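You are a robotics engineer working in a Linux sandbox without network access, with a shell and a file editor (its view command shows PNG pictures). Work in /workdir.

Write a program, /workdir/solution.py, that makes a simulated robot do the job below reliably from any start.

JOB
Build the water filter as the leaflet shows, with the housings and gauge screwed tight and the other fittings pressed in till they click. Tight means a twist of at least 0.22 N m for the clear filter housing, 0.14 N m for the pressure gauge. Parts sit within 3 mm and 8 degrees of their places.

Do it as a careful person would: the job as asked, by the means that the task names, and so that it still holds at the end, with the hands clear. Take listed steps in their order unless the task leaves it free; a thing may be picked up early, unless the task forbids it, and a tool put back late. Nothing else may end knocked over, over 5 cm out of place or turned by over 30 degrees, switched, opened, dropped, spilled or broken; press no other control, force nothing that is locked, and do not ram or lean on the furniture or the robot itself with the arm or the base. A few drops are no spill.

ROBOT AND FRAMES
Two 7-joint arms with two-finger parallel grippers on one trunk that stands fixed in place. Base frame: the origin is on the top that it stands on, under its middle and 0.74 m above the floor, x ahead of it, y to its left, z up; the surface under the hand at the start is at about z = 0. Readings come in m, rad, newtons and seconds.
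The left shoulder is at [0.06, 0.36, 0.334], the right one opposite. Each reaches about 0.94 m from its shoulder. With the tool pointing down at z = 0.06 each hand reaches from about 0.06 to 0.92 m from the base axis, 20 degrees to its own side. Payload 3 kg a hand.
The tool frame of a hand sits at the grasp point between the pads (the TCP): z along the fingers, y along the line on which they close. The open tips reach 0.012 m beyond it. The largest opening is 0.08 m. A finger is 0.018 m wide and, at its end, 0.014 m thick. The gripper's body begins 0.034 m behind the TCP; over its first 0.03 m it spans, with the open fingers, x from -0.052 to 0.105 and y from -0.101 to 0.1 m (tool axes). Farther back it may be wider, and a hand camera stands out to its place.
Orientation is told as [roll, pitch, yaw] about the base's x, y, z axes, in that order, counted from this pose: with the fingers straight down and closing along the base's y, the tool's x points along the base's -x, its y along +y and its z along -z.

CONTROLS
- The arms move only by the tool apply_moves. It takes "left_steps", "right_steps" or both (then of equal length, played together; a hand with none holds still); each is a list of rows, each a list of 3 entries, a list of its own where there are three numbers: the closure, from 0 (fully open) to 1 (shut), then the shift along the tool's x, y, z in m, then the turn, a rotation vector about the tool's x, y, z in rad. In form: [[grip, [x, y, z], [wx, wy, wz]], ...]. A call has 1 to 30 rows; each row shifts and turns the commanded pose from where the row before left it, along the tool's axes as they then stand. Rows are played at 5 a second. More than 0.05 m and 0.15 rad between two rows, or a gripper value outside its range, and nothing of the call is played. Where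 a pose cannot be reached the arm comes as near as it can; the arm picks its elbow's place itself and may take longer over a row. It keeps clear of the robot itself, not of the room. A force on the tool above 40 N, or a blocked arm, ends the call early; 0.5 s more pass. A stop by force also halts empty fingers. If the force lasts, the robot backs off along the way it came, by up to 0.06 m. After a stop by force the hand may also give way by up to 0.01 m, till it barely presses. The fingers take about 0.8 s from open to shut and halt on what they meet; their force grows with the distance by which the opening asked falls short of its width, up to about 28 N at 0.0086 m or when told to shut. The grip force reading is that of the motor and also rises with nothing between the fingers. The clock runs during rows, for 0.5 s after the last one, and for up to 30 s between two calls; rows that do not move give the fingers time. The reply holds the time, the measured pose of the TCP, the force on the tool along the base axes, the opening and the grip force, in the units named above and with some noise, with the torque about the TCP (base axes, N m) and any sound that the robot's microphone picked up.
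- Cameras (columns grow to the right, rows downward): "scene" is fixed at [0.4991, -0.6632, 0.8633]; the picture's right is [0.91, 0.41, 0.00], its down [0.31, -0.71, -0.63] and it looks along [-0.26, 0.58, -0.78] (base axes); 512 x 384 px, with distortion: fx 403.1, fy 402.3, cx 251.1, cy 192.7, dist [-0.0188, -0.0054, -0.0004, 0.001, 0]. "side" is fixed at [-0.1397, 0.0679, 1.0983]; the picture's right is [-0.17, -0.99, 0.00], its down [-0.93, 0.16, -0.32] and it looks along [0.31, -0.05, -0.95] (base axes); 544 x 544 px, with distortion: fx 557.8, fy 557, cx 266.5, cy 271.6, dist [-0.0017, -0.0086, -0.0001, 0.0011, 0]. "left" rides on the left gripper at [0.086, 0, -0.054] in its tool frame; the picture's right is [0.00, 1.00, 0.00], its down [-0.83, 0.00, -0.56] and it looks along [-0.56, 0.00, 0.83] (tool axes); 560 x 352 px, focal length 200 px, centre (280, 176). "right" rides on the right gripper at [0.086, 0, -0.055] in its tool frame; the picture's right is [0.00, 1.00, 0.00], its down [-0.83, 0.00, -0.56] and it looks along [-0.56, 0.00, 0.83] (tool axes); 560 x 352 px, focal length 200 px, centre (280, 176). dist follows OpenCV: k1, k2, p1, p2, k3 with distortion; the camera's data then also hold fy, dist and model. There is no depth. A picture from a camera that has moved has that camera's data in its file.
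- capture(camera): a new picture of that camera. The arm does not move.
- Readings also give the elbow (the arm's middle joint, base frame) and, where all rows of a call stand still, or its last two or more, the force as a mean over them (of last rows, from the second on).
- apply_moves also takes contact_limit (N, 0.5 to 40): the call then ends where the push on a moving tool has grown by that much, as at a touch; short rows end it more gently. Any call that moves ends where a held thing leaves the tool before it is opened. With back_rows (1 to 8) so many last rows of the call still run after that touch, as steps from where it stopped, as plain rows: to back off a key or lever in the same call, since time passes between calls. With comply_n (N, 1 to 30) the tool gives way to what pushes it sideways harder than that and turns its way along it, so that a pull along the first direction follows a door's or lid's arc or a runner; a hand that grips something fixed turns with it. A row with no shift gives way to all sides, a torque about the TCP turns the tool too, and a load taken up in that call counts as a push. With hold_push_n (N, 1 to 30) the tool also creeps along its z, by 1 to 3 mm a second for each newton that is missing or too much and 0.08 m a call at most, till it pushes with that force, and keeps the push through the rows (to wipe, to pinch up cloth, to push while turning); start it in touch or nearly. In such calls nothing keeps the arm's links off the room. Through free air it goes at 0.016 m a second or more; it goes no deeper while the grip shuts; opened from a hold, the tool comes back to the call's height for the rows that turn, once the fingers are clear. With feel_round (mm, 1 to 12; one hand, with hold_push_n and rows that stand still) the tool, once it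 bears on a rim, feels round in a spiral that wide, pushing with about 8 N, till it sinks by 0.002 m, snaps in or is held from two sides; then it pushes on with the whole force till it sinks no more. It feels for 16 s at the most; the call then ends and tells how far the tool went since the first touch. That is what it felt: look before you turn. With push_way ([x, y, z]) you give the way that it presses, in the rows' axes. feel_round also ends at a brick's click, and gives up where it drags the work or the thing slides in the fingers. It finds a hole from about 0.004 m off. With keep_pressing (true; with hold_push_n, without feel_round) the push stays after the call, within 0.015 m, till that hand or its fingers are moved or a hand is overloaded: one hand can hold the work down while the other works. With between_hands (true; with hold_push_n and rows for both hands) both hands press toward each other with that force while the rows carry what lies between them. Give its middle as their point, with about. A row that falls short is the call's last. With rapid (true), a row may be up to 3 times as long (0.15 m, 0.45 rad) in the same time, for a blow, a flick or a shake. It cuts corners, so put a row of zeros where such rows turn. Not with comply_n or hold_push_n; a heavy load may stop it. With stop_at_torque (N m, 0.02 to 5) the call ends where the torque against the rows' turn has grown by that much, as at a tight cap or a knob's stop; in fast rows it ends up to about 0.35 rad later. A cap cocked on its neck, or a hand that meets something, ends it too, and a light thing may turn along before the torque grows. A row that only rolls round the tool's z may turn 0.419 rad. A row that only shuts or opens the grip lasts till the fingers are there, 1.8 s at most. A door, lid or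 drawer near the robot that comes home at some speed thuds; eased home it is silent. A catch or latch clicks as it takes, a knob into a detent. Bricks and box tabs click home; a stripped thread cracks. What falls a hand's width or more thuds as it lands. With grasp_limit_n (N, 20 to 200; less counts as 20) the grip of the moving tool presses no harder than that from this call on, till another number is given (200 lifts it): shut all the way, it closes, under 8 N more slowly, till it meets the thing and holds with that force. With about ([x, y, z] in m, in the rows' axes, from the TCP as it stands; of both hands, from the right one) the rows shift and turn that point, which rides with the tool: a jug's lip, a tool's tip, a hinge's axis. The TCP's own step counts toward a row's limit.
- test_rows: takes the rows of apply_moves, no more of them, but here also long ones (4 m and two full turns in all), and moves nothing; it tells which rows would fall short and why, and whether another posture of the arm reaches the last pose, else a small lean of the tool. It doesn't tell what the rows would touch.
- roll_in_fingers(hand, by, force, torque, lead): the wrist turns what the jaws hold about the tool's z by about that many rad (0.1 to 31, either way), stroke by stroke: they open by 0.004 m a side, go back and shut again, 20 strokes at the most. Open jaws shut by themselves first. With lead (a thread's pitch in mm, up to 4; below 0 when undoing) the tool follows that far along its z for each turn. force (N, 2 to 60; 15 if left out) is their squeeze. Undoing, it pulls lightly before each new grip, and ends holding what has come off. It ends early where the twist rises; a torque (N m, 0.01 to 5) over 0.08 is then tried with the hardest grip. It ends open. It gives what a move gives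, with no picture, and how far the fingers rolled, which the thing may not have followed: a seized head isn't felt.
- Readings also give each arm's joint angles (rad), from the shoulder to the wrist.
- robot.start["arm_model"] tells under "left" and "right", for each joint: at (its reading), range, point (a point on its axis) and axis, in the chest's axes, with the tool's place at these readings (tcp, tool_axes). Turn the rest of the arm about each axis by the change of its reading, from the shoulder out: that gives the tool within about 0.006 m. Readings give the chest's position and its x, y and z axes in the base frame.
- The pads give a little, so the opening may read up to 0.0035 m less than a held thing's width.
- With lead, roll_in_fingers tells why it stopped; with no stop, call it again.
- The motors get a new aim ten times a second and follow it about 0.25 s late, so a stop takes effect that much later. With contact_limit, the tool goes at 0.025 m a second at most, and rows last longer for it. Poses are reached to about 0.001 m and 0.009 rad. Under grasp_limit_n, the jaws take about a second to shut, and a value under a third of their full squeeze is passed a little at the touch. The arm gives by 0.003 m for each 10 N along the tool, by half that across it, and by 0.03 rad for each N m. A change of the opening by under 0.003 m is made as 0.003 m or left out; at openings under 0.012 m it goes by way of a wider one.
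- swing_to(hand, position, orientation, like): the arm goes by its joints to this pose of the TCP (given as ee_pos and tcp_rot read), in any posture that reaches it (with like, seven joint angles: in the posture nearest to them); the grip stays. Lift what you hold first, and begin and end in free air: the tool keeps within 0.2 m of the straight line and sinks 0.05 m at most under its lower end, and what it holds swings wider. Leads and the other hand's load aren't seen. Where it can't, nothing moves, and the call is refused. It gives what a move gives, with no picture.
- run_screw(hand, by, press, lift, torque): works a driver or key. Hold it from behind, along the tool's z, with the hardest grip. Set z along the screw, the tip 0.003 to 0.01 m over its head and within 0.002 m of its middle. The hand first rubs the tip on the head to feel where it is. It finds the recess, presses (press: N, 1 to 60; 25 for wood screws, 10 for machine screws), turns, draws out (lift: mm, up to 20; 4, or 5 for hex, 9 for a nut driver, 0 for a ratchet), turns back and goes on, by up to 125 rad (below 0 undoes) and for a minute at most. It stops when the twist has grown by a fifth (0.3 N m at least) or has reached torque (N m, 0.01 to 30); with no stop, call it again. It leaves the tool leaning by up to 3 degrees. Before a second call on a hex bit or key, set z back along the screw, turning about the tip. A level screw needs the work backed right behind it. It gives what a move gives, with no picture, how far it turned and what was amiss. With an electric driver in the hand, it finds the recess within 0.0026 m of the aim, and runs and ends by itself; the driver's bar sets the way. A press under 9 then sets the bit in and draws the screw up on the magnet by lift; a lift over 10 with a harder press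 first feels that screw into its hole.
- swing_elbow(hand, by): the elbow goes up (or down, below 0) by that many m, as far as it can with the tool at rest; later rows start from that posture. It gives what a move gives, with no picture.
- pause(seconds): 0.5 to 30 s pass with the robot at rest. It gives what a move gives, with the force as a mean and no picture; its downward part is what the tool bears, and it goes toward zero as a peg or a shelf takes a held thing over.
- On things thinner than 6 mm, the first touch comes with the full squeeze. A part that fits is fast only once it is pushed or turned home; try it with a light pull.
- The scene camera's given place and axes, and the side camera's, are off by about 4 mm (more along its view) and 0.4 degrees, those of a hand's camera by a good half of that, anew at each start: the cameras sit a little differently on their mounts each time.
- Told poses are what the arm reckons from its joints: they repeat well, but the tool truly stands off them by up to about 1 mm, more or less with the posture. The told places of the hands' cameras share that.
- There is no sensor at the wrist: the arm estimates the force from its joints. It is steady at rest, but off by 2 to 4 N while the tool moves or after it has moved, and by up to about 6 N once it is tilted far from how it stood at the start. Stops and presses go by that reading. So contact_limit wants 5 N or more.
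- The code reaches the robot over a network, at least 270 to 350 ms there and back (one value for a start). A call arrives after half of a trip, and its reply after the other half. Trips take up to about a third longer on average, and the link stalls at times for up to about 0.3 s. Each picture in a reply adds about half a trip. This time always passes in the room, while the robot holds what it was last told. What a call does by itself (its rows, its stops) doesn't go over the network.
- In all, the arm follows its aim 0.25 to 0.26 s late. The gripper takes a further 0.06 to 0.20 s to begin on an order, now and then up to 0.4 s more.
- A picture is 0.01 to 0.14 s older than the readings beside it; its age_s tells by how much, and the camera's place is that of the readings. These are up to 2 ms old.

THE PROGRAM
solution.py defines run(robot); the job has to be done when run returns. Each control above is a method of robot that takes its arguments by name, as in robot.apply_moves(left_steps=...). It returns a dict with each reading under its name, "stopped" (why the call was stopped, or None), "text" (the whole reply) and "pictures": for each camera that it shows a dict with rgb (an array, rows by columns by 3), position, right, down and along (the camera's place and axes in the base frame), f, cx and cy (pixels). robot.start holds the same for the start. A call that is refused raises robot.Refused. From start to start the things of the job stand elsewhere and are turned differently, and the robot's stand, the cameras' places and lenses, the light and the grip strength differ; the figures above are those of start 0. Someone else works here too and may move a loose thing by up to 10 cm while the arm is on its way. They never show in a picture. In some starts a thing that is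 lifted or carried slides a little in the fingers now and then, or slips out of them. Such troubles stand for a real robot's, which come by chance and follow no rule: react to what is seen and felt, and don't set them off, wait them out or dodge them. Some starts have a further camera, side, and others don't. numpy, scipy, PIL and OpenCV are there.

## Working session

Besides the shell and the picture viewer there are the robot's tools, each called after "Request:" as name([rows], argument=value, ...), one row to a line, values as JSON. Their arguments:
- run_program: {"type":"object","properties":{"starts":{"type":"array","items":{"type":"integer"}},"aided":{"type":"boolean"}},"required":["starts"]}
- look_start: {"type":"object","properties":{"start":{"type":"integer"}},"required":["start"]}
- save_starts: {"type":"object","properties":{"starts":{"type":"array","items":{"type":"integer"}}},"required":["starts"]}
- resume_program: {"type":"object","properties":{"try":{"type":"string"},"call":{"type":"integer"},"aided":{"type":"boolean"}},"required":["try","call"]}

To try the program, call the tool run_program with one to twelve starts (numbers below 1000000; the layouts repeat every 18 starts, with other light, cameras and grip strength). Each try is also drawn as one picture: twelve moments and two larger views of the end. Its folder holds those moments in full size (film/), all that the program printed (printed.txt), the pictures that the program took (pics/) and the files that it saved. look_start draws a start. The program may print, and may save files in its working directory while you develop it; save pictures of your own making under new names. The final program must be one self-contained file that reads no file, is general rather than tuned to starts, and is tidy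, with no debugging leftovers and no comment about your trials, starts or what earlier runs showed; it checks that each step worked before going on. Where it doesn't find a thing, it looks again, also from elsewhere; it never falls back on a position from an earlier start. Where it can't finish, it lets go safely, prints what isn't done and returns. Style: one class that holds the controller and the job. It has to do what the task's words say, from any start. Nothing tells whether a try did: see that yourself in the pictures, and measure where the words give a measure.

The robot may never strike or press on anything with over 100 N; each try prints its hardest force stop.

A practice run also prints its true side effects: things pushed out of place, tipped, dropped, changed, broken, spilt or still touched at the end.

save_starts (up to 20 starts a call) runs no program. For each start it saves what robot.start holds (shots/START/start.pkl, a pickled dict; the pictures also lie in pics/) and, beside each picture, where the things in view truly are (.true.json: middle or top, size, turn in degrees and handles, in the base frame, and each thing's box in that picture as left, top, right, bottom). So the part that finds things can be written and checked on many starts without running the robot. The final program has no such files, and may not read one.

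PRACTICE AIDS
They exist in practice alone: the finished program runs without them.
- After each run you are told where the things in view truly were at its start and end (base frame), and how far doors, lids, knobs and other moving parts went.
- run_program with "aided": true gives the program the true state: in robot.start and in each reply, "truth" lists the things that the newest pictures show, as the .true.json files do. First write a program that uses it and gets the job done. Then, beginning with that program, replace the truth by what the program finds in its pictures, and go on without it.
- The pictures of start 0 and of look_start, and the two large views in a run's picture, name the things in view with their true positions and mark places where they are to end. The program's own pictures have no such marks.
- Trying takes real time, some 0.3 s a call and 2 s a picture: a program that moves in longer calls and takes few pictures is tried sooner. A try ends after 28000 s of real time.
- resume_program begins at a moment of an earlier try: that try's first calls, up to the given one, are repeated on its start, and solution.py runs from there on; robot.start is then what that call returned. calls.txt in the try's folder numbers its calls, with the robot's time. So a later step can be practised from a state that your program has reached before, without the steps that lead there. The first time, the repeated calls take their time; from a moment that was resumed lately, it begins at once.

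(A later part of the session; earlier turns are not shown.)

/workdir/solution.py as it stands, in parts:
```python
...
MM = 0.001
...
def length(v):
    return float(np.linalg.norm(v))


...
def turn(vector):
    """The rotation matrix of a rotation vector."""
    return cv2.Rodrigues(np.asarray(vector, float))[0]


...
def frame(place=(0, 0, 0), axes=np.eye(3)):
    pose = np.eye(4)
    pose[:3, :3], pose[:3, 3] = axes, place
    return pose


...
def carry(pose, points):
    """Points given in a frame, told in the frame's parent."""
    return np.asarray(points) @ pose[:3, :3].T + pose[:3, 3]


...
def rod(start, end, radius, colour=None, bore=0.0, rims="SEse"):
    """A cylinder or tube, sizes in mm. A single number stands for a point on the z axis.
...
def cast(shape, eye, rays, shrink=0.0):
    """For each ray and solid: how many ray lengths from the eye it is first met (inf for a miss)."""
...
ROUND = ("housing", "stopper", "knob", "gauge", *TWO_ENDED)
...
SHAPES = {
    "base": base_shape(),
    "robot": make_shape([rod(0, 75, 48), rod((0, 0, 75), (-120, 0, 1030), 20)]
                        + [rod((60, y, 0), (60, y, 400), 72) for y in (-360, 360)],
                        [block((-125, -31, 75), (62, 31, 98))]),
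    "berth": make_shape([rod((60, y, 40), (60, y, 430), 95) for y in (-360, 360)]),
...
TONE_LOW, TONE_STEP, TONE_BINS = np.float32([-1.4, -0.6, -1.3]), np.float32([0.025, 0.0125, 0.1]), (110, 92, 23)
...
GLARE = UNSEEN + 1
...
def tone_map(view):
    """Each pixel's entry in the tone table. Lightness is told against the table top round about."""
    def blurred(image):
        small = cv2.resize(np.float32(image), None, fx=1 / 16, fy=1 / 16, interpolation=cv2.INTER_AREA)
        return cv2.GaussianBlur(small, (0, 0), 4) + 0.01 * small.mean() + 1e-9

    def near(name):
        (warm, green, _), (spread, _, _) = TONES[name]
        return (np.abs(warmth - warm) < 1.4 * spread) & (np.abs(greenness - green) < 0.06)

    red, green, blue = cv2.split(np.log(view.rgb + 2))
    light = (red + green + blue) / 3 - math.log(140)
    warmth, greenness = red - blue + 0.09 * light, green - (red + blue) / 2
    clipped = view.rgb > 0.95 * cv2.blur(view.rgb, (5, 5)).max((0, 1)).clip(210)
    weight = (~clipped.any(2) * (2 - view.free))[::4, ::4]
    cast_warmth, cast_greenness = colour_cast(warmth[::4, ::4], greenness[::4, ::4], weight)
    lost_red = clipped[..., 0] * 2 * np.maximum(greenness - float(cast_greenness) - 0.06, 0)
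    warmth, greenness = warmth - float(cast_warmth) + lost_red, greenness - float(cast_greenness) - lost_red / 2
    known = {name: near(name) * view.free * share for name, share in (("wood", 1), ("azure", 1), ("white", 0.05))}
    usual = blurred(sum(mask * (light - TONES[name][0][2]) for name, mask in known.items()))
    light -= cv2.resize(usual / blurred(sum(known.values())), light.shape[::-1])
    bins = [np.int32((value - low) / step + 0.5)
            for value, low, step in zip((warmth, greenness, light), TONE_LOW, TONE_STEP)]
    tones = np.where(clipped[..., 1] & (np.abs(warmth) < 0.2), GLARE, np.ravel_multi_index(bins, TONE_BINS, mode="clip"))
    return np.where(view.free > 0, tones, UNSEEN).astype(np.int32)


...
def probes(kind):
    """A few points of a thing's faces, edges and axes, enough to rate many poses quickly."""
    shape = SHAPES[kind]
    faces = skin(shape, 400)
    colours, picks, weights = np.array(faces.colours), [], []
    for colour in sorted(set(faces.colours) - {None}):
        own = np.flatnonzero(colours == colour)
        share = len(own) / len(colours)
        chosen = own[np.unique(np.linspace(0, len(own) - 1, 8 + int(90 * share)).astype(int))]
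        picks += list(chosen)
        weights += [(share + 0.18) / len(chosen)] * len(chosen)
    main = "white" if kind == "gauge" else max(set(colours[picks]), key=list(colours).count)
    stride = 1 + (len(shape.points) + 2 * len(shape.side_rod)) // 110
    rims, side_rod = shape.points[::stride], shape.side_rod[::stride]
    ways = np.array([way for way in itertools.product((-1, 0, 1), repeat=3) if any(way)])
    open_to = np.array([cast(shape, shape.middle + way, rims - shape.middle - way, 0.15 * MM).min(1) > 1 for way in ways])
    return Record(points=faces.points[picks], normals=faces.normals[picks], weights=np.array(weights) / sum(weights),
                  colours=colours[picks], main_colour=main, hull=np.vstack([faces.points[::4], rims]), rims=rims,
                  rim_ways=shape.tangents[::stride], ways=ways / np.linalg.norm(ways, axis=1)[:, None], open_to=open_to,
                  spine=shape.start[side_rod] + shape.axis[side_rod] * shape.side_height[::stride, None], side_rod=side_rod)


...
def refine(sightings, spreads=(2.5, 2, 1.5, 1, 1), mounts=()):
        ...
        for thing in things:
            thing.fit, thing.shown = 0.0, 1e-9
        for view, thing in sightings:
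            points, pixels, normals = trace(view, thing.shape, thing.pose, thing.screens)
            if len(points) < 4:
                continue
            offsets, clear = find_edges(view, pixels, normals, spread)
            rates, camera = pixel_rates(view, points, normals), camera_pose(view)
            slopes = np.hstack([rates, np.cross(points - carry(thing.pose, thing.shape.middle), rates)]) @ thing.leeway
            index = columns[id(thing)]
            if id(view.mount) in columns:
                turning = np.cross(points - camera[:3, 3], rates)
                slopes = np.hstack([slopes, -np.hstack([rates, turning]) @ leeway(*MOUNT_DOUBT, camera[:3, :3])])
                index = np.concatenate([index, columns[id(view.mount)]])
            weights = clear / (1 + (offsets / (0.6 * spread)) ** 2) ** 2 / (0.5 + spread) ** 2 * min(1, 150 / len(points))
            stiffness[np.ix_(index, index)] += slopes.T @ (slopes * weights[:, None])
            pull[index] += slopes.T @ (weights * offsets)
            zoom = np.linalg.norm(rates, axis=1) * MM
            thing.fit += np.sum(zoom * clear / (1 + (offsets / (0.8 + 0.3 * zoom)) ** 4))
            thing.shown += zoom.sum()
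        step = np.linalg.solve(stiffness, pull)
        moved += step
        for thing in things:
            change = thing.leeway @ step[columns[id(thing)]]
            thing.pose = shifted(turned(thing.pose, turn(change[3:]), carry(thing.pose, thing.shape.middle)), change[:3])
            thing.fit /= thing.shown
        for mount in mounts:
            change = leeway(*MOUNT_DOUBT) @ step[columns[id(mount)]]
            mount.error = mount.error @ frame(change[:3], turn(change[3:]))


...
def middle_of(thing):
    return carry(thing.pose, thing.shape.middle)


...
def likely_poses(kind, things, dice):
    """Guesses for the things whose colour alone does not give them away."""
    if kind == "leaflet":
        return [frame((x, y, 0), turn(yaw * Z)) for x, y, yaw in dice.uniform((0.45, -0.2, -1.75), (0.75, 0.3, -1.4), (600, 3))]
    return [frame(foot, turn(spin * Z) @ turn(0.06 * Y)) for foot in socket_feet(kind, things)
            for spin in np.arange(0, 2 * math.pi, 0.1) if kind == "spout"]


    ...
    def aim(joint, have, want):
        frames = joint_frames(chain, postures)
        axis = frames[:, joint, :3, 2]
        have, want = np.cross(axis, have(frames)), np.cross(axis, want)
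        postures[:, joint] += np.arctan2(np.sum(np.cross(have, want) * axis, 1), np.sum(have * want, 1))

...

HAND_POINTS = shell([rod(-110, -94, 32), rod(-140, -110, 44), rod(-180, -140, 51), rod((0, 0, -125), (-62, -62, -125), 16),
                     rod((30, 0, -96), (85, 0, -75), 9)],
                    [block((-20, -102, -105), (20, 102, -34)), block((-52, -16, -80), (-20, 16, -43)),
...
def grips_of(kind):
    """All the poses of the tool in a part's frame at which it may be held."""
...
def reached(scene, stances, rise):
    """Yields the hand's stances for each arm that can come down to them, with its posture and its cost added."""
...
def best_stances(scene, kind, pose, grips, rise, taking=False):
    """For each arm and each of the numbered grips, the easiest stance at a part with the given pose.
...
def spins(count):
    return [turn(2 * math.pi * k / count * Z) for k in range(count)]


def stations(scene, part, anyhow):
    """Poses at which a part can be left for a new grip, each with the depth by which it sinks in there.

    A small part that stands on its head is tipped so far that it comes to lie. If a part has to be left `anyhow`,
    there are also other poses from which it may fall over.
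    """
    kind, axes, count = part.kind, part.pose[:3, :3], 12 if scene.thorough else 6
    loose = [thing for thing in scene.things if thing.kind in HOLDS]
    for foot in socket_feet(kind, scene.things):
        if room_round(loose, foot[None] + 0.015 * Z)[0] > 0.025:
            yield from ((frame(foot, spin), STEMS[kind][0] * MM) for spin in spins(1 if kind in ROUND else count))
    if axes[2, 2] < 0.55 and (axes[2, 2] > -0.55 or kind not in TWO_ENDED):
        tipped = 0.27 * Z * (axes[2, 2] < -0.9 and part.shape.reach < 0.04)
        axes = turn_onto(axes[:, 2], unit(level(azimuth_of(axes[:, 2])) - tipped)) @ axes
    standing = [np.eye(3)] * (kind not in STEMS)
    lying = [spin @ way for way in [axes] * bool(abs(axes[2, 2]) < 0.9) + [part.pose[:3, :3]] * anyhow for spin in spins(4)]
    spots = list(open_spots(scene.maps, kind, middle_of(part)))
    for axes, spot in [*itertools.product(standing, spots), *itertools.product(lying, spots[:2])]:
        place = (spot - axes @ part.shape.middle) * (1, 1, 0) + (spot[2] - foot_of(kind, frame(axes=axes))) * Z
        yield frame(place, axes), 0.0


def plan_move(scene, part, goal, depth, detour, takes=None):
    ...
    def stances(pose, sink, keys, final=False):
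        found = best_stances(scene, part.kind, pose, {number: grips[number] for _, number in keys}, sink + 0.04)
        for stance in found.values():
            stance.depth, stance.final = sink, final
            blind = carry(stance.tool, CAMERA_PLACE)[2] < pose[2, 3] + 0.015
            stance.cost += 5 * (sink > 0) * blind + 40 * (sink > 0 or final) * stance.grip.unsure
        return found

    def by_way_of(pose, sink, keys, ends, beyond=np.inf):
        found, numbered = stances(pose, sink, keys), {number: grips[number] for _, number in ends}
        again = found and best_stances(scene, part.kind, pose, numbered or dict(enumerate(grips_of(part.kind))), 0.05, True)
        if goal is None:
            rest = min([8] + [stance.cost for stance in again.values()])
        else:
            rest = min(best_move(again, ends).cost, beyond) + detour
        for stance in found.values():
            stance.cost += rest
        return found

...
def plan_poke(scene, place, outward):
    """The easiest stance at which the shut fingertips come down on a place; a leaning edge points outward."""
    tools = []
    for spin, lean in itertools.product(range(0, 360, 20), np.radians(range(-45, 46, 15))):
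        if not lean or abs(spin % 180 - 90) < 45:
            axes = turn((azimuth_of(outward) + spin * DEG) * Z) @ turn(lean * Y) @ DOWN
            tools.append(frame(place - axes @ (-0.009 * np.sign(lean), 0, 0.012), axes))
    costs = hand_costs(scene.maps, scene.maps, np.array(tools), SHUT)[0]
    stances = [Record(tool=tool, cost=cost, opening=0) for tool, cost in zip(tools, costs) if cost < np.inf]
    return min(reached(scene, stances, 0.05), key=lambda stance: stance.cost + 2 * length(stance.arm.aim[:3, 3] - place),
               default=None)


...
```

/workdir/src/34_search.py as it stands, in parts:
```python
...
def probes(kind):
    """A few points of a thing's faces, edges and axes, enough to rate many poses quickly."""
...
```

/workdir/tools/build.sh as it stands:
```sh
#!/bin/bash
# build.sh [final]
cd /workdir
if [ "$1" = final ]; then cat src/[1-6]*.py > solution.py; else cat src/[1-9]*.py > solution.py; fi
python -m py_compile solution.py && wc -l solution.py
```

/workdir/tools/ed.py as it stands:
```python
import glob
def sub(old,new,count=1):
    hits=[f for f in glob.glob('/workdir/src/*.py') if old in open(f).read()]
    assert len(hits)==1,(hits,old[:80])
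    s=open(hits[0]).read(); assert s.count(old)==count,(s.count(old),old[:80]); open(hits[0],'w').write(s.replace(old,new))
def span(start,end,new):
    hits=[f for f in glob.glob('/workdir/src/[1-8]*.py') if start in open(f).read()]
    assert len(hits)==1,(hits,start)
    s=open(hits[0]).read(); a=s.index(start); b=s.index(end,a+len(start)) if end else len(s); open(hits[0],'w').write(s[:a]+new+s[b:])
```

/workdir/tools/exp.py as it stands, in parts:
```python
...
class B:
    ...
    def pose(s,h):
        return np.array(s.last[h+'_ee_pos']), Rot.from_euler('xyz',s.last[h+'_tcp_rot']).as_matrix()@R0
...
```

```bash
cd /workdir/tools; export OMP_NUM_THREADS=1; cat > /tmp/a.py <<'EOF'
from ed import *
sub('''    tones = np.where(clipped[..., 1] & (np.abs(warmth) < 0.2), GLARE, np.ravel_multi_index(bins, TONE_BINS, mode="clip"))
''','''    tones = np.ravel_multi_index(bins, TONE_BINS, mode="clip")
    tones[clipped[..., 1] & (np.abs(warmth) < 0.2)] = GLARE
''')
sub('''    open_to = np.array([cast(shape, shape.middle + way, rims - shape.middle - way, 0.15 * MM).min(1) > 1 for way in ways])
''','''    open_to = np.array([cast(shape, eye, rims - eye, 0.15 * MM).min(1) > 1 for eye in shape.middle + ways])
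    spine = shape.start[side_rod] + shape.axis[side_rod] * shape.side_height[::stride, None]
''')
sub('''spine=shape.start[side_rod] + shape.axis[side_rod] * shape.side_height[::stride, None], side_rod''','''spine=spine, side_rod''')
sub('''    shape = SHAPES[kind]
    ways = [Z, -Z] + [X] * (kind not in ROUND)
    return (poses[:, :3, :3] @ (shape.middle + 0.7 * shape.reach * np.array(ways)).T + poses[:, :3, 3:]).reshape(len(poses), -1)
''','''    marks = SHAPES[kind].middle + 0.7 * SHAPES[kind].reach * np.array([Z, -Z] + [X] * (kind not in ROUND))
    return (poses[:, :3, :3] @ marks.T + poses[:, :3, 3:]).reshape(len(poses), -1)
''')
sub('''            weights = clear / (1 + (offsets / (0.6 * spread)) ** 2) ** 2 / (0.5 + spread) ** 2 * min(1, 150 / len(points))
''','''            weights = clear / (1 + (offsets / (0.6 * spread)) ** 2) ** 2 / (0.5 + spread) ** 2
            weights *= min(1, 150 / len(points))
''')
sub('''turn(change[3:]), carry(thing.pose, thing.shape.middle)), change[:3])''','''turn(change[3:]), middle_of(thing)), change[:3])''')
sub('''np.cross(points - carry(thing.pose, thing.shape.middle), rates)''','''np.cross(points - middle_of(thing), rates)''')
sub('''        return [frame((x, y, 0), turn(yaw * Z)) for x, y, yaw in dice.uniform((0.45, -0.2, -1.75), (0.75, 0.3, -1.4), (600, 3))]
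''','''        draws = dice.uniform((0.45, -0.2, -1.75), (0.75, 0.3, -1.4), (600, 3))
        return [frame((x, y, 0), turn(yaw * Z)) for x, y, yaw in draws]
''')
sub('''rod(-180, -140, 51), rod((0, 0, -125), (-62, -62, -125), 16),
                     rod((30''','''rod(-180, -140, 51),
                     rod((0, 0, -125), (-62, -62, -125), 16), rod((30''')
sub('''    lying = [spin @ way for way in [axes] * bool(abs(axes[2, 2]) < 0.9) + [part.pose[:3, :3]] * anyhow for spin in spins(4)]
''','''    ways = [axes] * bool(abs(axes[2, 2]) < 0.9) + [part.pose[:3, :3]] * anyhow
    lying = [spin @ way for way in ways for spin in spins(4)]
''')
sub('''        found, numbered = stances(pose, sink, keys), {number: grips[number] for _, number in ends}
        again = found and best_stances(scene, part.kind, pose, numbered or dict(enumerate(grips_of(part.kind))), 0.05, True)
''','''        found = stances(pose, sink, keys)
        numbered = {number: grips[number] for _, number in ends} or dict(enumerate(grips_of(part.kind)))
        again = found and best_stances(scene, part.kind, pose, numbered, 0.05, True)
''')
sub('''    return min(reached(scene, stances, 0.05), key=lambda stance: stance.cost + 2 * length(stance.arm.aim[:3, 3] - place),
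               default=None)
''','''    return min(reached(scene, stances, 0.05), default=None,
               key=lambda stance: stance.cost + 2 * length(stance.arm.aim[:3, 3] - place))
''')
EOF
python < /tmp/a.py; cd ..; awk 'length>120{print FILENAME":"FNR":"length": "$0}' src/[1-6]*.py; tools/build.sh final; python -m pyflakes solution.py 2>&1 | head; python -c "import solution"; head -30 solution.py; wc solution.py; cat src/90_dev.py
```

```text
src/34_search.py:362:122:         leaflets, spine = [other for other in others if other.kind == "leaflet"], carry(thing.pose, probes("spout").spine)
2486 solution.py
python3.13: No module named pyflakes
import functools
import itertools
import math
from types import SimpleNamespace as Record

import cv2
import numpy as np
from scipy.spatial.transform import Rotation

MM = 0.001
DEG = math.pi / 180
X, Y, Z = np.eye(3)
DOWN = np.diag([-1.0, 1.0, -1.0])
CORNERS = np.array(list(itertools.product((-1, 1), repeat=3)))


# ------------------------------------------------------------------ poses

def unit(v):
    return np.asarray(v, float) / (np.linalg.norm(v) + 1e-12)


def length(v):
    return float(np.linalg.norm(v))


def wrap(angle):
    return (angle + math.pi) % (2 * math.pi) - math.pi


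  2486  17072 136870 solution.py


# ---- development hooks
import pickle as _pk, time as _tm, traceback as _tb, os as _os
np.set_printoptions(suppress=True, linewidth=220, precision=1)
_D = Record(log=None, truth=[], calls=0, replies=None, time=0, depth=0, b=None, t0=_tm.time())
_KNOWN = ('head pan', 'time', 'left_', 'right_', 'chest', 'left joints allow', 'right joints allow', 'stops so far')
def _log(*a):
    _D.log.write(f"{_D.calls:4d} {_D.time:6.1f} " + " ".join(map(str, a)) + "\n"); _D.log.flush()
def _mm(v): return "[" + " ".join(f"{x*1000:.1f}" for x in v) + "]"
def _true(kind, pose):
    name = {'grey board': 'grey parts', 'blue board': 'blue parts'}.get(kind[:10], kind); kind = kind.replace(' sockets', '')
    mid = carry(pose, SHAPES[kind].middle)
    c = [t for t in _D.truth if name in t['name']]
    if not c: return _mm(mid) + ' tilt%.1f' % (angle_between(pose[:3, 2], Z) / DEG)
    t = min(c, key=lambda t: length(t['centre'] - mid))
    return f"{_mm(mid)} err{_mm(mid - t['centre'])} tilt {angle_between(pose[:3,2],Z)/DEG:.1f}/{t['tilt']}" + (f" yaw {azimuth_of(pose[:3,0])/DEG:.1f}/{t['yaw']}" if kind not in ROUND else '')
class _Rec:
    def __init__(s, robot):
        s._r = robot; s.start = robot.start; s.Refused = robot.Refused
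        s._save('start', {}, robot.start)
    def _save(s, name, k, r):
        if _D.replies:
            if isinstance(r, dict): r = {**r, 'pictures': {c: {**p, 'rgb': cv2.imencode('.png', p['rgb'])[1]} for c, p in (r.get('pictures') or {}).items()}}
            _pk.dump((name, k, r), _D.replies); _D.replies.flush()
    def __getattr__(s, name):
        def call(**k):
            _D.calls += 1
            try: r = getattr(s._r, name)(**k)
            except s.Refused as e:
                s._save(name, k, str(e)); _log('REFUSED', name, str(e)[:150], k if name == 'swing_to' else ''); raise
            s._save(name, k, r)
            if name == 'capture': _D.truth = r.get('truth') or []; _log('  . capture', k['camera']); return r
            _D.time = r['time']; h = k.get('hand') or ('left' if 'left_steps' in k else 'right')
            arm = _D.b.arms[h == 'right']; T = frame(r[h + '_ee_pos'], Rotation.from_euler('xyz', r[h + '_tcp_rot']).as_matrix() @ DOWN)
            extra = [l[:150] for l in r['text'].split('\n') if not l.startswith(_KNOWN)]
            _log('  .', h[0], 'swing' if name == 'swing_to' else len(k[h + '_steps']), {a: b for a, b in k.items() if not isinstance(b, (list, str))} or '', _mm(T[:3, 3]), 'e' + _mm(T[:3, 3] - arm.aim[:3, 3]), _mm(turn_vector(T[:3, :3] @ arm.aim[:3, :3].T)),
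                 'F', r[h + '_contact_force'], 'Mz', r[h + '_moment'][2], 'op %.1f' % (r[h + '_opening'] * 1000), 'dq%.2f' % length(np.subtract(r[h + '_joint angles'], k['like'])) if 'like' in k else '', *(['!'] + extra if extra else []))
            return r
        return call
def _wrap(owner, name, before=None, after=None):
    f = owner[name] if isinstance(owner, dict) else getattr(owner, name)
    def g(*a, **k):
        if before: before(*a, **k)
        try: r = f(*a, **k)
        except Exception as e:
            if not getattr(e, 'told', 0): e.told = 1; _log('HITCH', type(e).__name__, e, '' if type(e) in (RuntimeError, LookupError) else _tb.format_exc())
            raise
        if after: after(r, *a, **k)
        return r
    owner.__setitem__(name, g) if isinstance(owner, dict) else setattr(owner, name, g)
def _st(s): return f"{s.arm.name} {_mm(s.tool[:3,3])} tilt{angle_between(s.tool[:3,2],-Z)/DEG:.0f} op{s.opening*1000:.0f} c{s.cost:.1f}" if hasattr(s, 'tool') else 'held'
import sys as _sys
_G = globals()
_wrap(_G, 'refit', after=lambda t, kind, pose, *a, **k: _sys._getframe(2).f_code.co_name not in ('fitted', '<genexpr>', 'refit_ring') and _log('    fit', _sys._getframe(2 + (_sys._getframe(2).f_code.co_name == 'refit_near')).f_code.co_name, kind, 's%.2f f%.2f' % (t.score, t.fit), 'd' + _mm(middle_of(t) - carry(pose, t.shape.middle)), _true(kind, t.pose)))
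_wrap(_G, 'refit_held', before=lambda kind, g, v, *a: _log('    prior', kind, _true(kind, v.tool @ inverse(g.first))), after=lambda t, kind, *a: _log('    held', kind, 's%.2f f%.2f' % (t.score, t.fit), _true(kind, t.pose)))
_wrap(_G, 'refit_ring', after=lambda r, *a: _log('    ringfit down %.2f hung %.2f m%.2f' % (r[0].score, r[1].score, max(r[0].match, r[1].match)), _true('ring', r[0].pose)))
_wrap(_G, 'search', after=lambda t, kind, *a, **k: _log('  search', kind, t and 's%.2f f%.2f ' % (t.score, t.fit) + _true(kind, t.pose)))
_wrap(_G, 'plan_way', after=lambda w, *a: _log('  way c%.1f' % w.cost, [round(r.tool[2, 3] * 1000) for r in getattr(w, 'rungs', [])]))
_wrap(_G, 'plan_stroke', after=lambda s, sc, kind, p: _log('STROKE', kind, s.cost < 1e9 and _st(s) + ' sweep%.0f' % (s.sweep / DEG)))
_wrap(FilterBuilder, 'choose_move', after=lambda m, *a: _log('MOVE', m.part.kind, _st(m.take), '->', _st(m.put), 'final' * m.put.final, 'w%.0f z%.0f gc%.1f' % (m.put.grip.width * 1000, m.put.grip.pose[2,3] * 1000, m.put.grip.cost), 'cpu%.0f real%.0f' % (_tm.process_time(), _tm.time() - _D.t0)))
_wrap(FilterBuilder, 'advance', after=lambda r, b, step, n: step.done and _log('DONE', step.kind, 'run%.2f' % (step.run / 2 / math.pi) if step.run else ''))
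def _peek(b, arm, *names):
    b.robot.capture(camera=arm.name); _log('    TRUE', [(t['name'].split()[-1], _mm(t['centre']), t['yaw'], t['tilt']) for t in _D.truth if any(n in t['name'] for n in names) and length((t['centre'] - b.tool(arm)[:3, 3])[:2]) < (0.2 if 'base' in t['name'] else .07)])
_wrap(FilterBuilder, 'come_to_poke', before=lambda b, s: _log('MOVE poke', _st(s), *([_mm(s.shift), _mm(s.result[:3, 3])] if hasattr(s, 'shift') else [])))
_wrap(FilterBuilder, 'survey'); _wrap(FilterBuilder, 'park')
_wrap(FilterBuilder, 'turn_on', after=lambda r, b, step, s: r and _log('TWIST %.2f run%.2f' % (r, step.run / 2 / math.pi)))
def run(robot, record=True):
    _D.log = open('log.txt' if record else '/tmp/replay.txt', 'w'); _D.replies = record and open('replies.pkl', 'wb')
    _D.b = FilterBuilder(_Rec(robot))
    if 'DEV_SETUP' in _G: DEV_SETUP(_D.b)
    try: _D.b.run()
    except SystemExit: pass
    finally: _log('END', sum(s.done for s in _D.b.steps), 'cpu%.0f real%.0f' % (_tm.process_time(), _tm.time() - _D.t0))
```

```bash
cd /workdir/tools; cat > /tmp/a.py <<'EOF'
from ed import *
sub('''        leaflets, spine = [other for other in others if other.kind == "leaflet"], carry(thing.pose, probes("spout").spine)
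''','''        leaflets = [other for other in others if other.kind == "leaflet"]
        spine = carry(thing.pose, probes("spout").spine)
''')
EOF
python < /tmp/a.py; cd ..; tools/build.sh final; ls runs/026_start187; head -5 runs/026_start187/calls.txt | cut -c1-300; sed -n 100,104p runs/026_start187/calls.txt | cut -c1-300; ls runs/026_start187/pics | head -5; df -h /workdir | tail -1; du -sh runs; cat tools/replay.py
```

```text
2487 solution.py
calls.txt
callset.pkl
film
film.png
log.txt
pics
printed.txt
replies.pkl
solution.py
1 1.3 s apply_moves
2 2.9 s apply_moves
3 4.4 s apply_moves
4 7.0 s apply_moves
5 9.9 s apply_moves
100 195.1 s apply_moves
101 195.4 s capture
102 198.3 s apply_moves
103 201.0 s apply_moves
104 202.5 s apply_moves
000_left.json
000_left.png
000_right.json
000_right.png
000_scene.json
/dev/vda        252G  8.1G   74G  10% /
6.5G	runs
"""replay.py RUN [src]: feeds a run's recorded replies to its solution (or to the current src); stops when calls differ"""
import sys,glob,pickle,cv2,numpy as np
class Done(BaseException): pass
def replies(run):
    import os; os.environ["START"]=run.split("start")[-1]
    d=glob.glob(f'/workdir/runs/{run}')[0]; out=[]
    with open(d+'/replies.pkl','rb') as f:
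        try:
            while 1: out.append(pickle.load(f))
        except EOFError: pass
    return d,out
def dec(r): return {**r,'pictures':{c:{**p,'rgb':cv2.imdecode(p['rgb'],1)} for c,p in r['pictures'].items()}}
class Fake:
    class Refused(Exception): pass
    def __init__(s,R,upto=1e9): s.R=R; s.k=0; s.start=dec(R[0][2]); s.upto=upto
    def __getattr__(s,name):
        def call(**k):
            s.k+=1
            if s.k>=len(s.R) or s.k>s.upto or s.R[s.k][0]!=name: raise Done(s.k)
            r=s.R[s.k][2]
            if isinstance(r,str): raise s.Refused(r)
            return dec(r)
        return call
def replay(run,upto=1e9,current=False):
    d,R=replies(run); G={'__name__':'sol'}
    if current:
        for f in sorted(glob.glob('/workdir/src/[1-9]*.py')): exec(compile(open(f).read(),f,'exec'),G)
    else: exec(compile(open(d+'/solution.py').read(),d+'/solution.py','exec'),G)
    try: G['run'](Fake(R,upto),False)
    except Done as e:
        tb=e.__traceback__; G['L']={}
        while tb: G['L'][tb.tb_frame.f_code.co_name]=tb.tb_frame.f_locals; tb=tb.tb_next
    return G
```

Request:
run_program(starts=[190,191,192,193,194,195,196,197,198,199], aided=false)

```text
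start 190: the program ran to its end; ended at 1187 s after 544 calls; force stops 0; side effects: none; picture: runs/027_start190/film.png
truly, at the start (base frame, m): filter base middle [0.288, -0.079, 0.029], turned -154.0 degrees; orange sealing ring middle [0.218, 0.297, 0.017], turned -89.0 degrees; cream sediment filter middle [0.266, -0.439, 0.054], turned 90.0 degrees; orange sealing ring middle [0.219, 0.213, 0.017], turned -89.0 degrees; black carbon filter middle [0.406, -0.382, 0.054], turned -18.0 degrees; orange sealing ring middle [0.22, 0.129, 0.017], turned -89.0 degrees; green mineral filter middle [0.364, -0.286, 0.054], turned -31.0 degrees; clear filter housing middle [0.305, 0.415, 0.028], turned -175.0 degrees; clear filter housing middle [0.414, 0.241, 0.064], turned -177.0 degrees; clear filter housing middle [0.326, 0.098, 0.064], turned -1.0 degrees; white inlet elbow middle [0.395, 0.154, 0.016], turned 159.0 degrees; pressure gauge middle [0.238, -0.346, 0.025], turned 79.0 degrees; red flush stopper middle [0.305, 0.209, 0.021], turned 147.0 degrees; blue flow knob middle [0.188, -0.299, 0.015], turned -79.0 degrees; steel filter spout middle [0.381, -0.481, 0.089], turned -102.0 degrees; water filter leaflet middle [0.578, 0.017, 0.133], turned -94.0 degrees
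truly, at the end (base frame, m): filter base middle [0.287, -0.079, 0.029], turned -154.0 degrees; orange sealing ring middle [0.22, -0.138, 0.036], turned -15.0 degrees; cream sediment filter middle [0.376, -0.063, 0.083], turned 165.0 degrees; orange sealing ring middle [0.375, -0.064, 0.036], turned 45.0 degrees; black carbon filter middle [0.298, -0.1, 0.083], turned 118.0 degrees; orange sealing ring middle [0.298, -0.102, 0.036], turned -178.0 degrees; green mineral filter middle [0.221, -0.138, 0.083], turned 134.0 degrees; clear filter housing middle [0.22, -0.138, 0.094], turned -105.0 degrees; clear filter housing middle [0.298, -0.101, 0.094], turned 115.0 degrees; clear filter housing middle [0.375, -0.063, 0.094], turned -19.0 degrees; white inlet elbow middle [0.385, 0.017, 0.055], turned -154.0 degrees; pressure gauge middle [0.322, -0.013, 0.053], turned 169.0 degrees; red flush stopper middle [0.268, -0.04, 0.048], turned -79.0 degrees; blue flow knob middle [0.214, -0.066, 0.051], turned 56.0 degrees; steel filter spout middle [0.136, -0.104, 0.115], turned -153.0 degrees

start 191: the program ran to its end; ended at 1040 s after 484 calls; force stops 0; side effects: none; picture: runs/027_start191/film.png
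truly, at the start (base frame, m): filter base middle [0.343, -0.057, 0.029], turned 159.0 degrees; orange sealing ring middle [0.276, 0.364, 0.017], turned -94.0 degrees; cream sediment filter middle [0.299, -0.441, 0.054], turned 161.0 degrees; orange sealing ring middle [0.271, 0.28, 0.017], turned -94.0 degrees; black carbon filter middle [0.346, -0.275, 0.054], turned 5.0 degrees; orange sealing ring middle [0.265, 0.196, 0.017], turned -94.0 degrees; green mineral filter middle [0.44, -0.238, 0.054], turned -177.0 degrees; clear filter housing middle [0.428, 0.38, 0.064], turned -118.0 degrees; clear filter housing middle [0.469, 0.272, 0.064], turned 42.0 degrees; clear filter housing middle [0.442, 0.148, 0.064], turned -141.0 degrees; white inlet elbow middle [0.353, 0.171, 0.016], turned 128.0 degrees; pressure gauge middle [0.247, -0.329, 0.027], turned -96.0 degrees; red flush stopper middle [0.333, 0.234, 0.021], turned 31.0 degrees; blue flow knob middle [0.255, -0.252, 0.019], turned -96.0 degrees; steel filter spout middle [0.411, -0.423, 0.089], turned -96.0 degrees; water filter leaflet middle [0.629, -0.033, 0.133], turned -88.0 degrees
truly, at the end (base frame, m): filter base middle [0.343, -0.058, 0.029], turned 159.0 degrees; orange sealing ring middle [0.254, -0.051, 0.036], turned 2.0 degrees; cream sediment filter middle [0.414, -0.11, 0.083], turned -143.0 degrees; orange sealing ring middle [0.334, -0.08, 0.036], turned 44.0 degrees; black carbon filter middle [0.334, -0.08, 0.083], turned -70.0 degrees; orange sealing ring middle [0.415, -0.111, 0.036], turned -2.0 degrees; green mineral filter middle [0.254, -0.05, 0.083], turned -131.0 degrees; clear filter housing middle [0.254, -0.05, 0.094], turned -172.0 degrees; clear filter housing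 middle [0.334, -0.08, 0.094], turned -10.0 degrees; clear filter housing middle [0.415, -0.111, 0.094], turned -177.0 degrees; white inlet elbow middle [0.48, -0.062, 0.055], turned 160.0 degrees; pressure gauge middle [0.414, -0.038, 0.053], turned -40.0 degrees; red flush stopper middle [0.358, -0.017, 0.048], turned 137.0 degrees; blue flow knob middle [0.302, 0.004, 0.051], turned -34.0 degrees; steel filter spout middle [0.221, 0.035, 0.115], turned 160.0 degrees

start 192: the program ran to its end; ended at 1040 s after 458 calls; force stops 0; side effects: none; picture: runs/027_start192/film.png
truly, at the start (base frame, m): filter base middle [0.322, -0.004, 0.029], turned -176.0 degrees; orange sealing ring middle [0.279, 0.356, 0.017], turned -94.0 degrees; cream sediment filter middle [0.445, -0.235, 0.054], turned 78.0 degrees; orange sealing ring middle [0.273, 0.273, 0.017], turned -94.0 degrees; black carbon filter middle [0.38, -0.446, 0.054], turned 27.0 degrees; orange sealing ring middle [0.267, 0.189, 0.017], turned -94.0 degrees; green mineral filter middle [0.299, -0.528, 0.02], turned 177.0 degrees; clear filter housing middle [0.542, 0.419, 0.028], turned 130.0 degrees; clear filter housing middle [0.471, 0.273, 0.064], turned -88.0 degrees; clear filter housing middle [0.459, 0.152, 0.064], turned 38.0 degrees; white inlet elbow middle [0.379, 0.343, 0.016], turned -118.0 degrees; pressure gauge middle [0.25, -0.335, 0.025], turned 33.0 degrees; red flush stopper middle [0.345, 0.179, 0.016], turned 176.0 degrees; blue flow knob middle [0.238, -0.229, 0.019], turned -53.0 degrees; steel filter spout middle [0.443, -0.427, 0.089], turned -93.0 degrees; water filter leaflet middle [0.619, -0.055, 0.133], turned -89.0 degrees
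truly, at the end (base frame, m): filter base middle [0.32, -0.005, 0.029], turned -176.0 degrees; orange sealing ring middle [0.235, -0.035, 0.036], turned 165.0 degrees; cream sediment filter middle [0.407, -0.023, 0.083], turned 112.0 degrees; orange sealing ring middle [0.321, -0.028, 0.036], turned -37.0 degrees; black carbon filter middle [0.322, -0.029, 0.083], turned -94.0 degrees; orange sealing ring middle [0.408, -0.023, 0.036], turned -144.0 degrees; green mineral filter middle [0.236, -0.034, 0.083], turned 164.0 degrees; clear filter housing middle [0.236, -0.034, 0.094], turned 51.0 degrees; clear filter housing middle [0.322, -0.029, 0.094], turned -143.0 degrees; clear filter housing middle [0.407, -0.023, 0.094], turned 15.0 degrees; white inlet elbow middle [0.447, 0.047, 0.055], turned -176.0 degrees; pressure gauge middle [0.377, 0.043, 0.053], turned 92.0 degrees; red flush stopper middle [0.317, 0.039, 0.048], turned -127.0 degrees; blue flow knob middle [0.257, 0.035, 0.051], turned 37.0 degrees; steel filter spout middle [0.171, 0.03, 0.115], turned -176.0 degrees

start 193: the program ran to its end; ended at 998 s after 448 calls; force stops 0; side effects: none; picture: runs/027_start193/film.png
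truly, at the start (base frame, m): filter base middle [0.32, 0.118, 0.029], turned 160.0 degrees; orange sealing ring middle [0.28, 0.509, 0.017], turned -90.0 degrees; cream sediment filter middle [0.391, -0.261, 0.054], turned 9.0 degrees; orange sealing ring middle [0.28, 0.425, 0.017], turned -90.0 degrees; black carbon filter middle [0.415, -0.163, 0.054], turned -31.0 degrees; orange sealing ring middle [0.28, 0.341, 0.017], turned -90.0 degrees; green mineral filter middle [0.485, -0.182, 0.054], turned -68.0 degrees; clear filter housing middle [0.445, 0.511, 0.064], turned -90.0 degrees; clear filter housing middle [0.407, 0.433, 0.064], turned 114.0 degrees; clear filter housing middle [0.36, 0.319, 0.064], turned 171.0 degrees; white inlet elbow middle [0.391, 0.527, 0.016], turned -84.0 degrees; pressure gauge middle [0.273, -0.178, 0.025], turned -173.0 degrees; red flush stopper middle [0.36, 0.373, 0.024], turned -90.0 degrees; blue flow knob middle [0.253, -0.112, 0.017], turned 102.0 degrees; steel filter spout middle [0.483, -0.274, 0.089], turned -88.0 degrees; water filter leaflet middle [0.619, 0.156, 0.133], turned -88.0 degrees
truly, at the end (base frame, m): filter base middle [0.318, 0.116, 0.029], turned 160.0 degrees; orange sealing ring middle [0.39, 0.064, 0.036], turned 141.0 degrees; cream sediment filter middle [0.39, 0.063, 0.083], turned -112.0 degrees; orange sealing ring middle [0.309, 0.093, 0.036], turned 118.0 degrees; black carbon filter middle [0.309, 0.094, 0.083], turned 73.0 degrees; orange sealing ring middle [0.228, 0.123, 0.036], turned 56.0 degrees; green mineral filter middle [0.229, 0.124, 0.083], turned -8.0 degrees; clear filter housing middle [0.39, 0.063, 0.094], turned -174.0 degrees; clear filter housing middle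 [0.309, 0.093, 0.094], turned 46.0 degrees; clear filter housing middle [0.229, 0.123, 0.094], turned 120.0 degrees; white inlet elbow middle [0.454, 0.112, 0.055], turned 160.0 degrees; pressure gauge middle [0.389, 0.136, 0.053], turned -158.0 degrees; red flush stopper middle [0.333, 0.157, 0.048], turned -30.0 degrees; blue flow knob middle [0.277, 0.178, 0.051], turned -166.0 degrees; steel filter spout middle [0.195, 0.208, 0.115], turned 160.0 degrees

start 194: the program ran to its end; ended at 1116 s after 482 calls; force stops 0; side effects: none; picture: runs/027_start194/film.png
truly, at the start (base frame, m): filter base middle [0.324, -0.014, 0.029], turned -159.0 degrees; orange sealing ring middle [0.28, 0.359, 0.017], turned -90.0 degrees; cream sediment filter middle [0.263, -0.447, 0.054], turned 52.0 degrees; orange sealing ring middle [0.28, 0.275, 0.017], turned -90.0 degrees; black carbon filter middle [0.48, -0.317, 0.054], turned 149.0 degrees; orange sealing ring middle [0.28, 0.191, 0.017], turned -90.0 degrees; green mineral filter middle [0.396, -0.315, 0.054], turned 4.0 degrees; clear filter housing middle [0.45, 0.469, 0.028], turned -177.0 degrees; clear filter housing middle [0.37, 0.156, 0.064], turned 6.0 degrees; clear filter housing middle [0.472, 0.182, 0.064], turned -38.0 degrees; white inlet elbow middle [0.496, 0.289, 0.012], turned 55.0 degrees; pressure gauge middle [0.248, -0.309, 0.025], turned -67.0 degrees; red flush stopper middle [0.4, 0.293, 0.021], turned -93.0 degrees; blue flow knob middle [0.227, -0.215, 0.015], turned -152.0 degrees; steel filter spout middle [0.453, -0.407, 0.089], turned -90.0 degrees; water filter leaflet middle [0.638, -0.036, 0.133], turned -89.0 degrees
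truly, at the end (base frame, m): filter base middle [0.324, -0.013, 0.029], turned -159.0 degrees; orange sealing ring middle [0.332, -0.036, 0.036], turned 105.0 degrees; cream sediment filter middle [0.414, -0.005, 0.083], turned 130.0 degrees; orange sealing ring middle [0.412, -0.004, 0.036], turned -47.0 degrees; black carbon filter middle [0.333, -0.035, 0.083], turned 180.0 degrees; orange sealing ring middle [0.252, -0.066, 0.036], turned -142.0 degrees; green mineral filter middle [0.252, -0.067, 0.083], turned -10.0 degrees; clear filter housing middle [0.252, -0.066, 0.094], turned 38.0 degrees; clear filter housing middle [0.333, -0.035, 0.094], turned -3.0 degrees; clear filter housing middle [0.413, -0.005, 0.094], turned -62.0 degrees; white inlet elbow middle [0.429, 0.075, 0.055], turned -158.0 degrees; pressure gauge middle [0.364, 0.049, 0.053], turned 35.0 degrees; red flush stopper middle [0.308, 0.028, 0.048], turned 62.0 degrees; blue flow knob middle [0.252, 0.007, 0.051], turned -36.0 degrees; steel filter spout middle [0.171, -0.025, 0.115], turned -158.0 degrees

start 195: the program ran to its end; ended at 1002 s after 445 calls; force stops 0; side effects: none; picture: runs/027_start195/film.png
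truly, at the start (base frame, m): filter base middle [0.306, -0.054, 0.029], turned 9.0 degrees; orange sealing ring middle [0.23, 0.359, 0.017], turned -90.0 degrees; cream sediment filter middle [0.341, -0.397, 0.054], turned 90.0 degrees; orange sealing ring middle [0.23, 0.275, 0.017], turned -90.0 degrees; black carbon filter middle [0.394, -0.25, 0.054], turned 26.0 degrees; orange sealing ring middle [0.23, 0.191, 0.017], turned -90.0 degrees; green mineral filter middle [0.434, -0.323, 0.054], turned -136.0 degrees; clear filter housing middle [0.476, 0.446, 0.028], turned 138.0 degrees; clear filter housing middle [0.508, 0.31, 0.028], turned 90.0 degrees; clear filter housing middle [0.422, 0.185, 0.064], turned -20.0 degrees; white inlet elbow middle [0.379, 0.33, 0.016], turned 45.0 degrees; pressure gauge middle [0.217, -0.313, 0.025], turned -60.0 degrees; red flush stopper middle [0.319, 0.188, 0.021], turned 120.0 degrees; blue flow knob middle [0.227, -0.191, 0.011], turned -122.0 degrees; steel filter spout middle [0.403, -0.425, 0.089], turned -92.0 degrees; water filter leaflet middle [0.59, -0.069, 0.133], turned -89.0 degrees
truly, at the end (base frame, m): filter base middle [0.306, -0.054, 0.029], turned 9.0 degrees; orange sealing ring middle [0.386, -0.017, 0.036], turned -62.0 degrees; cream sediment filter middle [0.217, -0.044, 0.083], turned -90.0 degrees; orange sealing ring middle [0.301, -0.03, 0.036], turned -30.0 degrees; black carbon filter middle [0.301, -0.03, 0.083], turned -19.0 degrees; orange sealing ring middle [0.217, -0.043, 0.036], turned 31.0 degrees; green mineral filter middle [0.387, -0.016, 0.083], turned -121.0 degrees; clear filter housing middle [0.302, -0.03, 0.094], turned 173.0 degrees; clear filter housing middle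 [0.387, -0.017, 0.094], turned -172.0 degrees; clear filter housing middle [0.217, -0.044, 0.094], turned -59.0 degrees; white inlet elbow middle [0.185, -0.118, 0.055], turned 10.0 degrees; pressure gauge middle [0.253, -0.107, 0.053], turned -135.0 degrees; red flush stopper middle [0.313, -0.097, 0.048], turned 89.0 degrees; blue flow knob middle [0.372, -0.088, 0.051], turned -137.0 degrees; steel filter spout middle [0.458, -0.073, 0.115], turned 11.0 degrees

start 196: the program ran to its end; ended at 1473 s after 707 calls; force stops 0; side effects: none; picture: runs/027_start196/film.png
truly, at the start (base frame, m): filter base middle [0.382, 0.109, 0.029], turned 93.0 degrees; orange sealing ring middle [0.277, 0.499, 0.017], turned -89.0 degrees; cream sediment filter middle [0.321, -0.251, 0.054], turned 132.0 degrees; orange sealing ring middle [0.279, 0.415, 0.017], turned -89.0 degrees; black carbon filter middle [0.429, -0.165, 0.054], turned -118.0 degrees; orange sealing ring middle [0.281, 0.331, 0.017], turned -89.0 degrees; green mineral filter middle [0.402, -0.247, 0.054], turned 56.0 degrees; clear filter housing middle [0.467, 0.503, 0.064], turned 79.0 degrees; clear filter housing middle [0.444, 0.418, 0.064], turned -89.0 degrees; clear filter housing middle [0.446, 0.332, 0.064], turned -89.0 degrees; white inlet elbow middle [0.356, 0.519, 0.016], turned 125.0 degrees; pressure gauge middle [0.259, -0.116, 0.017], turned -8.0 degrees; red flush stopper middle [0.394, 0.343, 0.021], turned -145.0 degrees; blue flow knob middle [0.271, -0.186, 0.019], turned -127.0 degrees; steel filter spout middle [0.481, -0.289, 0.089], turned -90.0 degrees; water filter leaflet middle [0.635, 0.072, 0.133], turned -92.0 degrees
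truly, at the end (base frame, m): filter base middle [0.382, 0.109, 0.029], turned 94.0 degrees; orange sealing ring middle [0.363, 0.022, 0.036], turned 124.0 degrees; cream sediment filter middle [0.363, 0.021, 0.083], turned -47.0 degrees; orange sealing ring middle [0.352, 0.193, 0.036], turned -134.0 degrees; black carbon filter middle [0.358, 0.108, 0.083], turned -88.0 degrees; orange sealing ring middle [0.357, 0.106, 0.036], turned -21.0 degrees; green mineral filter middle [0.352, 0.193, 0.083], turned 146.0 degrees; clear filter housing middle [0.363, 0.021, 0.094], turned 9.0 degrees; clear filter housing middle [0.358, 0.107, 0.094], turned -141.0 degrees; clear filter housing middle [0.352, 0.193, 0.094], turned -127.0 degrees; white inlet elbow middle [0.433, -0.018, 0.055], turned 93.0 degrees; pressure gauge middle [0.429, 0.052, 0.053], turned 7.0 degrees; red flush stopper middle [0.425, 0.111, 0.048], turned -166.0 degrees; blue flow knob middle [0.422, 0.171, 0.051], turned -97.0 degrees; steel filter spout middle [0.417, 0.258, 0.115], turned 93.0 degrees

start 197: the program ran to its end; ended at 1060 s after 462 calls; force stops 0; side effects: none; picture: runs/027_start197/film.png
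truly, at the start (base frame, m): filter base middle [0.328, 0.042, 0.029], turned -28.0 degrees; orange sealing ring middle [0.262, 0.462, 0.017], turned -86.0 degrees; cream sediment filter middle [0.444, -0.202, 0.054], turned 109.0 degrees; orange sealing ring middle [0.268, 0.379, 0.017], turned -86.0 degrees; black carbon filter middle [0.361, -0.247, 0.054], turned 25.0 degrees; orange sealing ring middle [0.274, 0.295, 0.017], turned -86.0 degrees; green mineral filter middle [0.274, -0.323, 0.054], turned -108.0 degrees; clear filter housing middle [0.428, 0.495, 0.064], turned -70.0 degrees; clear filter housing middle [0.544, 0.409, 0.028], turned -85.0 degrees; clear filter housing middle [0.403, 0.181, 0.028], turned 176.0 degrees; white inlet elbow middle [0.346, 0.517, 0.013], turned -81.0 degrees; pressure gauge middle [0.27, -0.197, 0.025], turned 91.0 degrees; red flush stopper middle [0.349, 0.392, 0.021], turned -72.0 degrees; blue flow knob middle [0.273, -0.129, 0.019], turned -35.0 degrees; steel filter spout middle [0.46, -0.315, 0.089], turned -91.0 degrees; water filter leaflet middle [0.617, 0.132, 0.133], turned -90.0 degrees
truly, at the end (base frame, m): filter base middle [0.327, 0.041, 0.029], turned -28.0 degrees; orange sealing ring middle [0.338, 0.062, 0.036], turned 137.0 degrees; cream sediment filter middle [0.262, 0.102, 0.083], turned 139.0 degrees; orange sealing ring middle [0.414, 0.022, 0.036], turned -38.0 degrees; black carbon filter middle [0.338, 0.062, 0.083], turned 10.0 degrees; orange sealing ring middle [0.262, 0.102, 0.036], turned -27.0 degrees; green mineral filter middle [0.414, 0.023, 0.083], turned -165.0 degrees; clear filter housing middle [0.262, 0.102, 0.094], turned -136.0 degrees; clear filter housing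 middle [0.414, 0.022, 0.094], turned 59.0 degrees; clear filter housing middle [0.338, 0.062, 0.094], turned -156.0 degrees; white inlet elbow middle [0.191, 0.06, 0.055], turned -16.0 degrees; pressure gauge middle [0.253, 0.03, 0.053], turned -8.0 degrees; red flush stopper middle [0.306, 0.002, 0.048], turned -147.0 degrees; blue flow knob middle [0.36, -0.026, 0.051], turned -95.0 degrees; steel filter spout middle [0.437, -0.066, 0.115], turned -26.0 degrees

start 198: the program ran to its end; ended at 1416 s after 632 calls; force stops 0; side effects: none; picture: runs/027_start198/film.png
truly, at the start (base frame, m): filter base middle [0.212, -0.034, 0.029], turned -5.0 degrees; orange sealing ring middle [0.178, 0.362, 0.017], turned -87.0 degrees; cream sediment filter middle [0.305, -0.43, 0.054], turned 100.0 degrees; orange sealing ring middle [0.182, 0.278, 0.017], turned -87.0 degrees; black carbon filter middle [0.386, -0.33, 0.054], turned -176.0 degrees; orange sealing ring middle [0.187, 0.194, 0.017], turned -87.0 degrees; green mineral filter middle [0.257, -0.269, 0.054], turned 101.0 degrees; clear filter housing middle [0.342, 0.373, 0.064], turned -87.0 degrees; clear filter housing middle [0.347, 0.288, 0.064], turned -87.0 degrees; clear filter housing middle [0.322, 0.189, 0.064], turned -165.0 degrees; white inlet elbow middle [0.284, 0.368, 0.016], turned 63.0 degrees; pressure gauge middle [0.214, -0.356, 0.022], turned -127.0 degrees; red flush stopper middle [0.233, 0.298, 0.021], turned 48.0 degrees; blue flow knob middle [0.204, -0.182, 0.015], turned 157.0 degrees; steel filter spout middle [0.368, -0.409, 0.089], turned -90.0 degrees; water filter leaflet middle [0.522, -0.062, 0.133], turned -90.0 degrees
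truly, at the end (base frame, m): filter base middle [0.211, -0.034, 0.029], turned -5.0 degrees; orange sealing ring middle [0.3, -0.019, 0.036], turned -75.0 degrees; cream sediment filter middle [0.128, -0.003, 0.083], turned -110.0 degrees; orange sealing ring middle [0.213, -0.01, 0.036], turned -105.0 degrees; black carbon filter middle [0.214, -0.01, 0.083], turned -149.0 degrees; orange sealing ring middle [0.128, -0.001, 0.036], turned -28.0 degrees; green mineral filter middle [0.299, -0.019, 0.083], turned 56.0 degrees; clear filter housing middle [0.299, -0.018, 0.094], turned -155.0 degrees; clear filter housing middle [0.214, -0.01, 0.094], turned -140.0 degrees; clear filter housing middle [0.128, -0.002, 0.094], turned -114.0 degrees; white inlet elbow middle [0.078, -0.066, 0.055], turned -5.0 degrees; pressure gauge middle [0.147, -0.072, 0.053], turned 38.0 degrees; red flush stopper middle [0.207, -0.078, 0.048], turned 22.0 degrees; blue flow knob middle [0.267, -0.083, 0.051], turned -123.0 degrees; steel filter spout middle [0.354, -0.091, 0.115], turned -4.0 degrees

start 199: the program ran to its end; ended at 1059 s after 489 calls; force stops 0; side effects: none; picture: runs/027_start199/film.png
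truly, at the start (base frame, m): filter base middle [0.325, 0.104, 0.029], turned -4.0 degrees; orange sealing ring middle [0.275, 0.515, 0.017], turned -94.0 degrees; cream sediment filter middle [0.483, -0.013, 0.02], turned -11.0 degrees; orange sealing ring middle [0.269, 0.431, 0.017], turned -94.0 degrees; black carbon filter middle [0.396, -0.26, 0.054], turned 72.0 degrees; orange sealing ring middle [0.263, 0.347, 0.017], turned -94.0 degrees; green mineral filter middle [0.253, -0.287, 0.054], turned -46.0 degrees; clear filter housing middle [0.44, 0.505, 0.064], turned -94.0 degrees; clear filter housing middle [0.353, 0.226, 0.039], turned 151.0 degrees; clear filter housing middle [0.443, 0.297, 0.064], turned -121.0 degrees; white inlet elbow middle [0.383, 0.534, 0.016], turned 30.0 degrees; pressure gauge middle [0.263, -0.181, 0.025], turned -85.0 degrees; red flush stopper middle [0.367, 0.411, 0.021], turned -142.0 degrees; blue flow knob middle [0.278, -0.064, 0.019], turned 44.0 degrees; steel filter spout middle [0.456, -0.276, 0.089], turned -96.0 degrees; water filter leaflet middle [0.614, 0.182, 0.133], turned -93.0 degrees
truly, at the end (base frame, m): filter base middle [0.324, 0.103, 0.029], turned -4.0 degrees; orange sealing ring middle [0.239, 0.133, 0.036], turned 89.0 degrees; cream sediment filter middle [0.239, 0.133, 0.083], turned -105.0 degrees; orange sealing ring middle [0.325, 0.127, 0.036], turned 175.0 degrees; black carbon filter middle [0.325, 0.128, 0.083], turned -93.0 degrees; orange sealing ring middle [0.412, 0.122, 0.036], turned -61.0 degrees; green mineral filter middle [0.412, 0.121, 0.083], turned -60.0 degrees; clear filter housing middle [0.24, 0.133, 0.094], turned -163.0 degrees; clear filter housing middle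 [0.411, 0.122, 0.094], turned -62.0 degrees; clear filter housing middle [0.325, 0.127, 0.094], turned -160.0 degrees; white inlet elbow middle [0.192, 0.068, 0.055], turned -3.0 degrees; pressure gauge middle [0.261, 0.063, 0.053], turned -158.0 degrees; red flush stopper middle [0.321, 0.06, 0.048], turned 129.0 degrees; blue flow knob middle [0.381, 0.056, 0.051], turned 44.0 degrees; steel filter spout middle [0.468, 0.051, 0.115], turned -2.0 degrees
```

```bash
cd /workdir; for d in runs/027*; do echo "$d: $(cat $d/printed.txt)"; done; cp solution.py /tmp/solution_027.py; cp -r src /tmp/src_027; cp solution.py tools/solution_027.txt
```

```text
runs/027_start190: 
runs/027_start191: 
runs/027_start192: 
runs/027_start193: 
runs/027_start194: 
runs/027_start195: 
runs/027_start196: 
runs/027_start197: 
runs/027_start198: 
runs/027_start199: 
```

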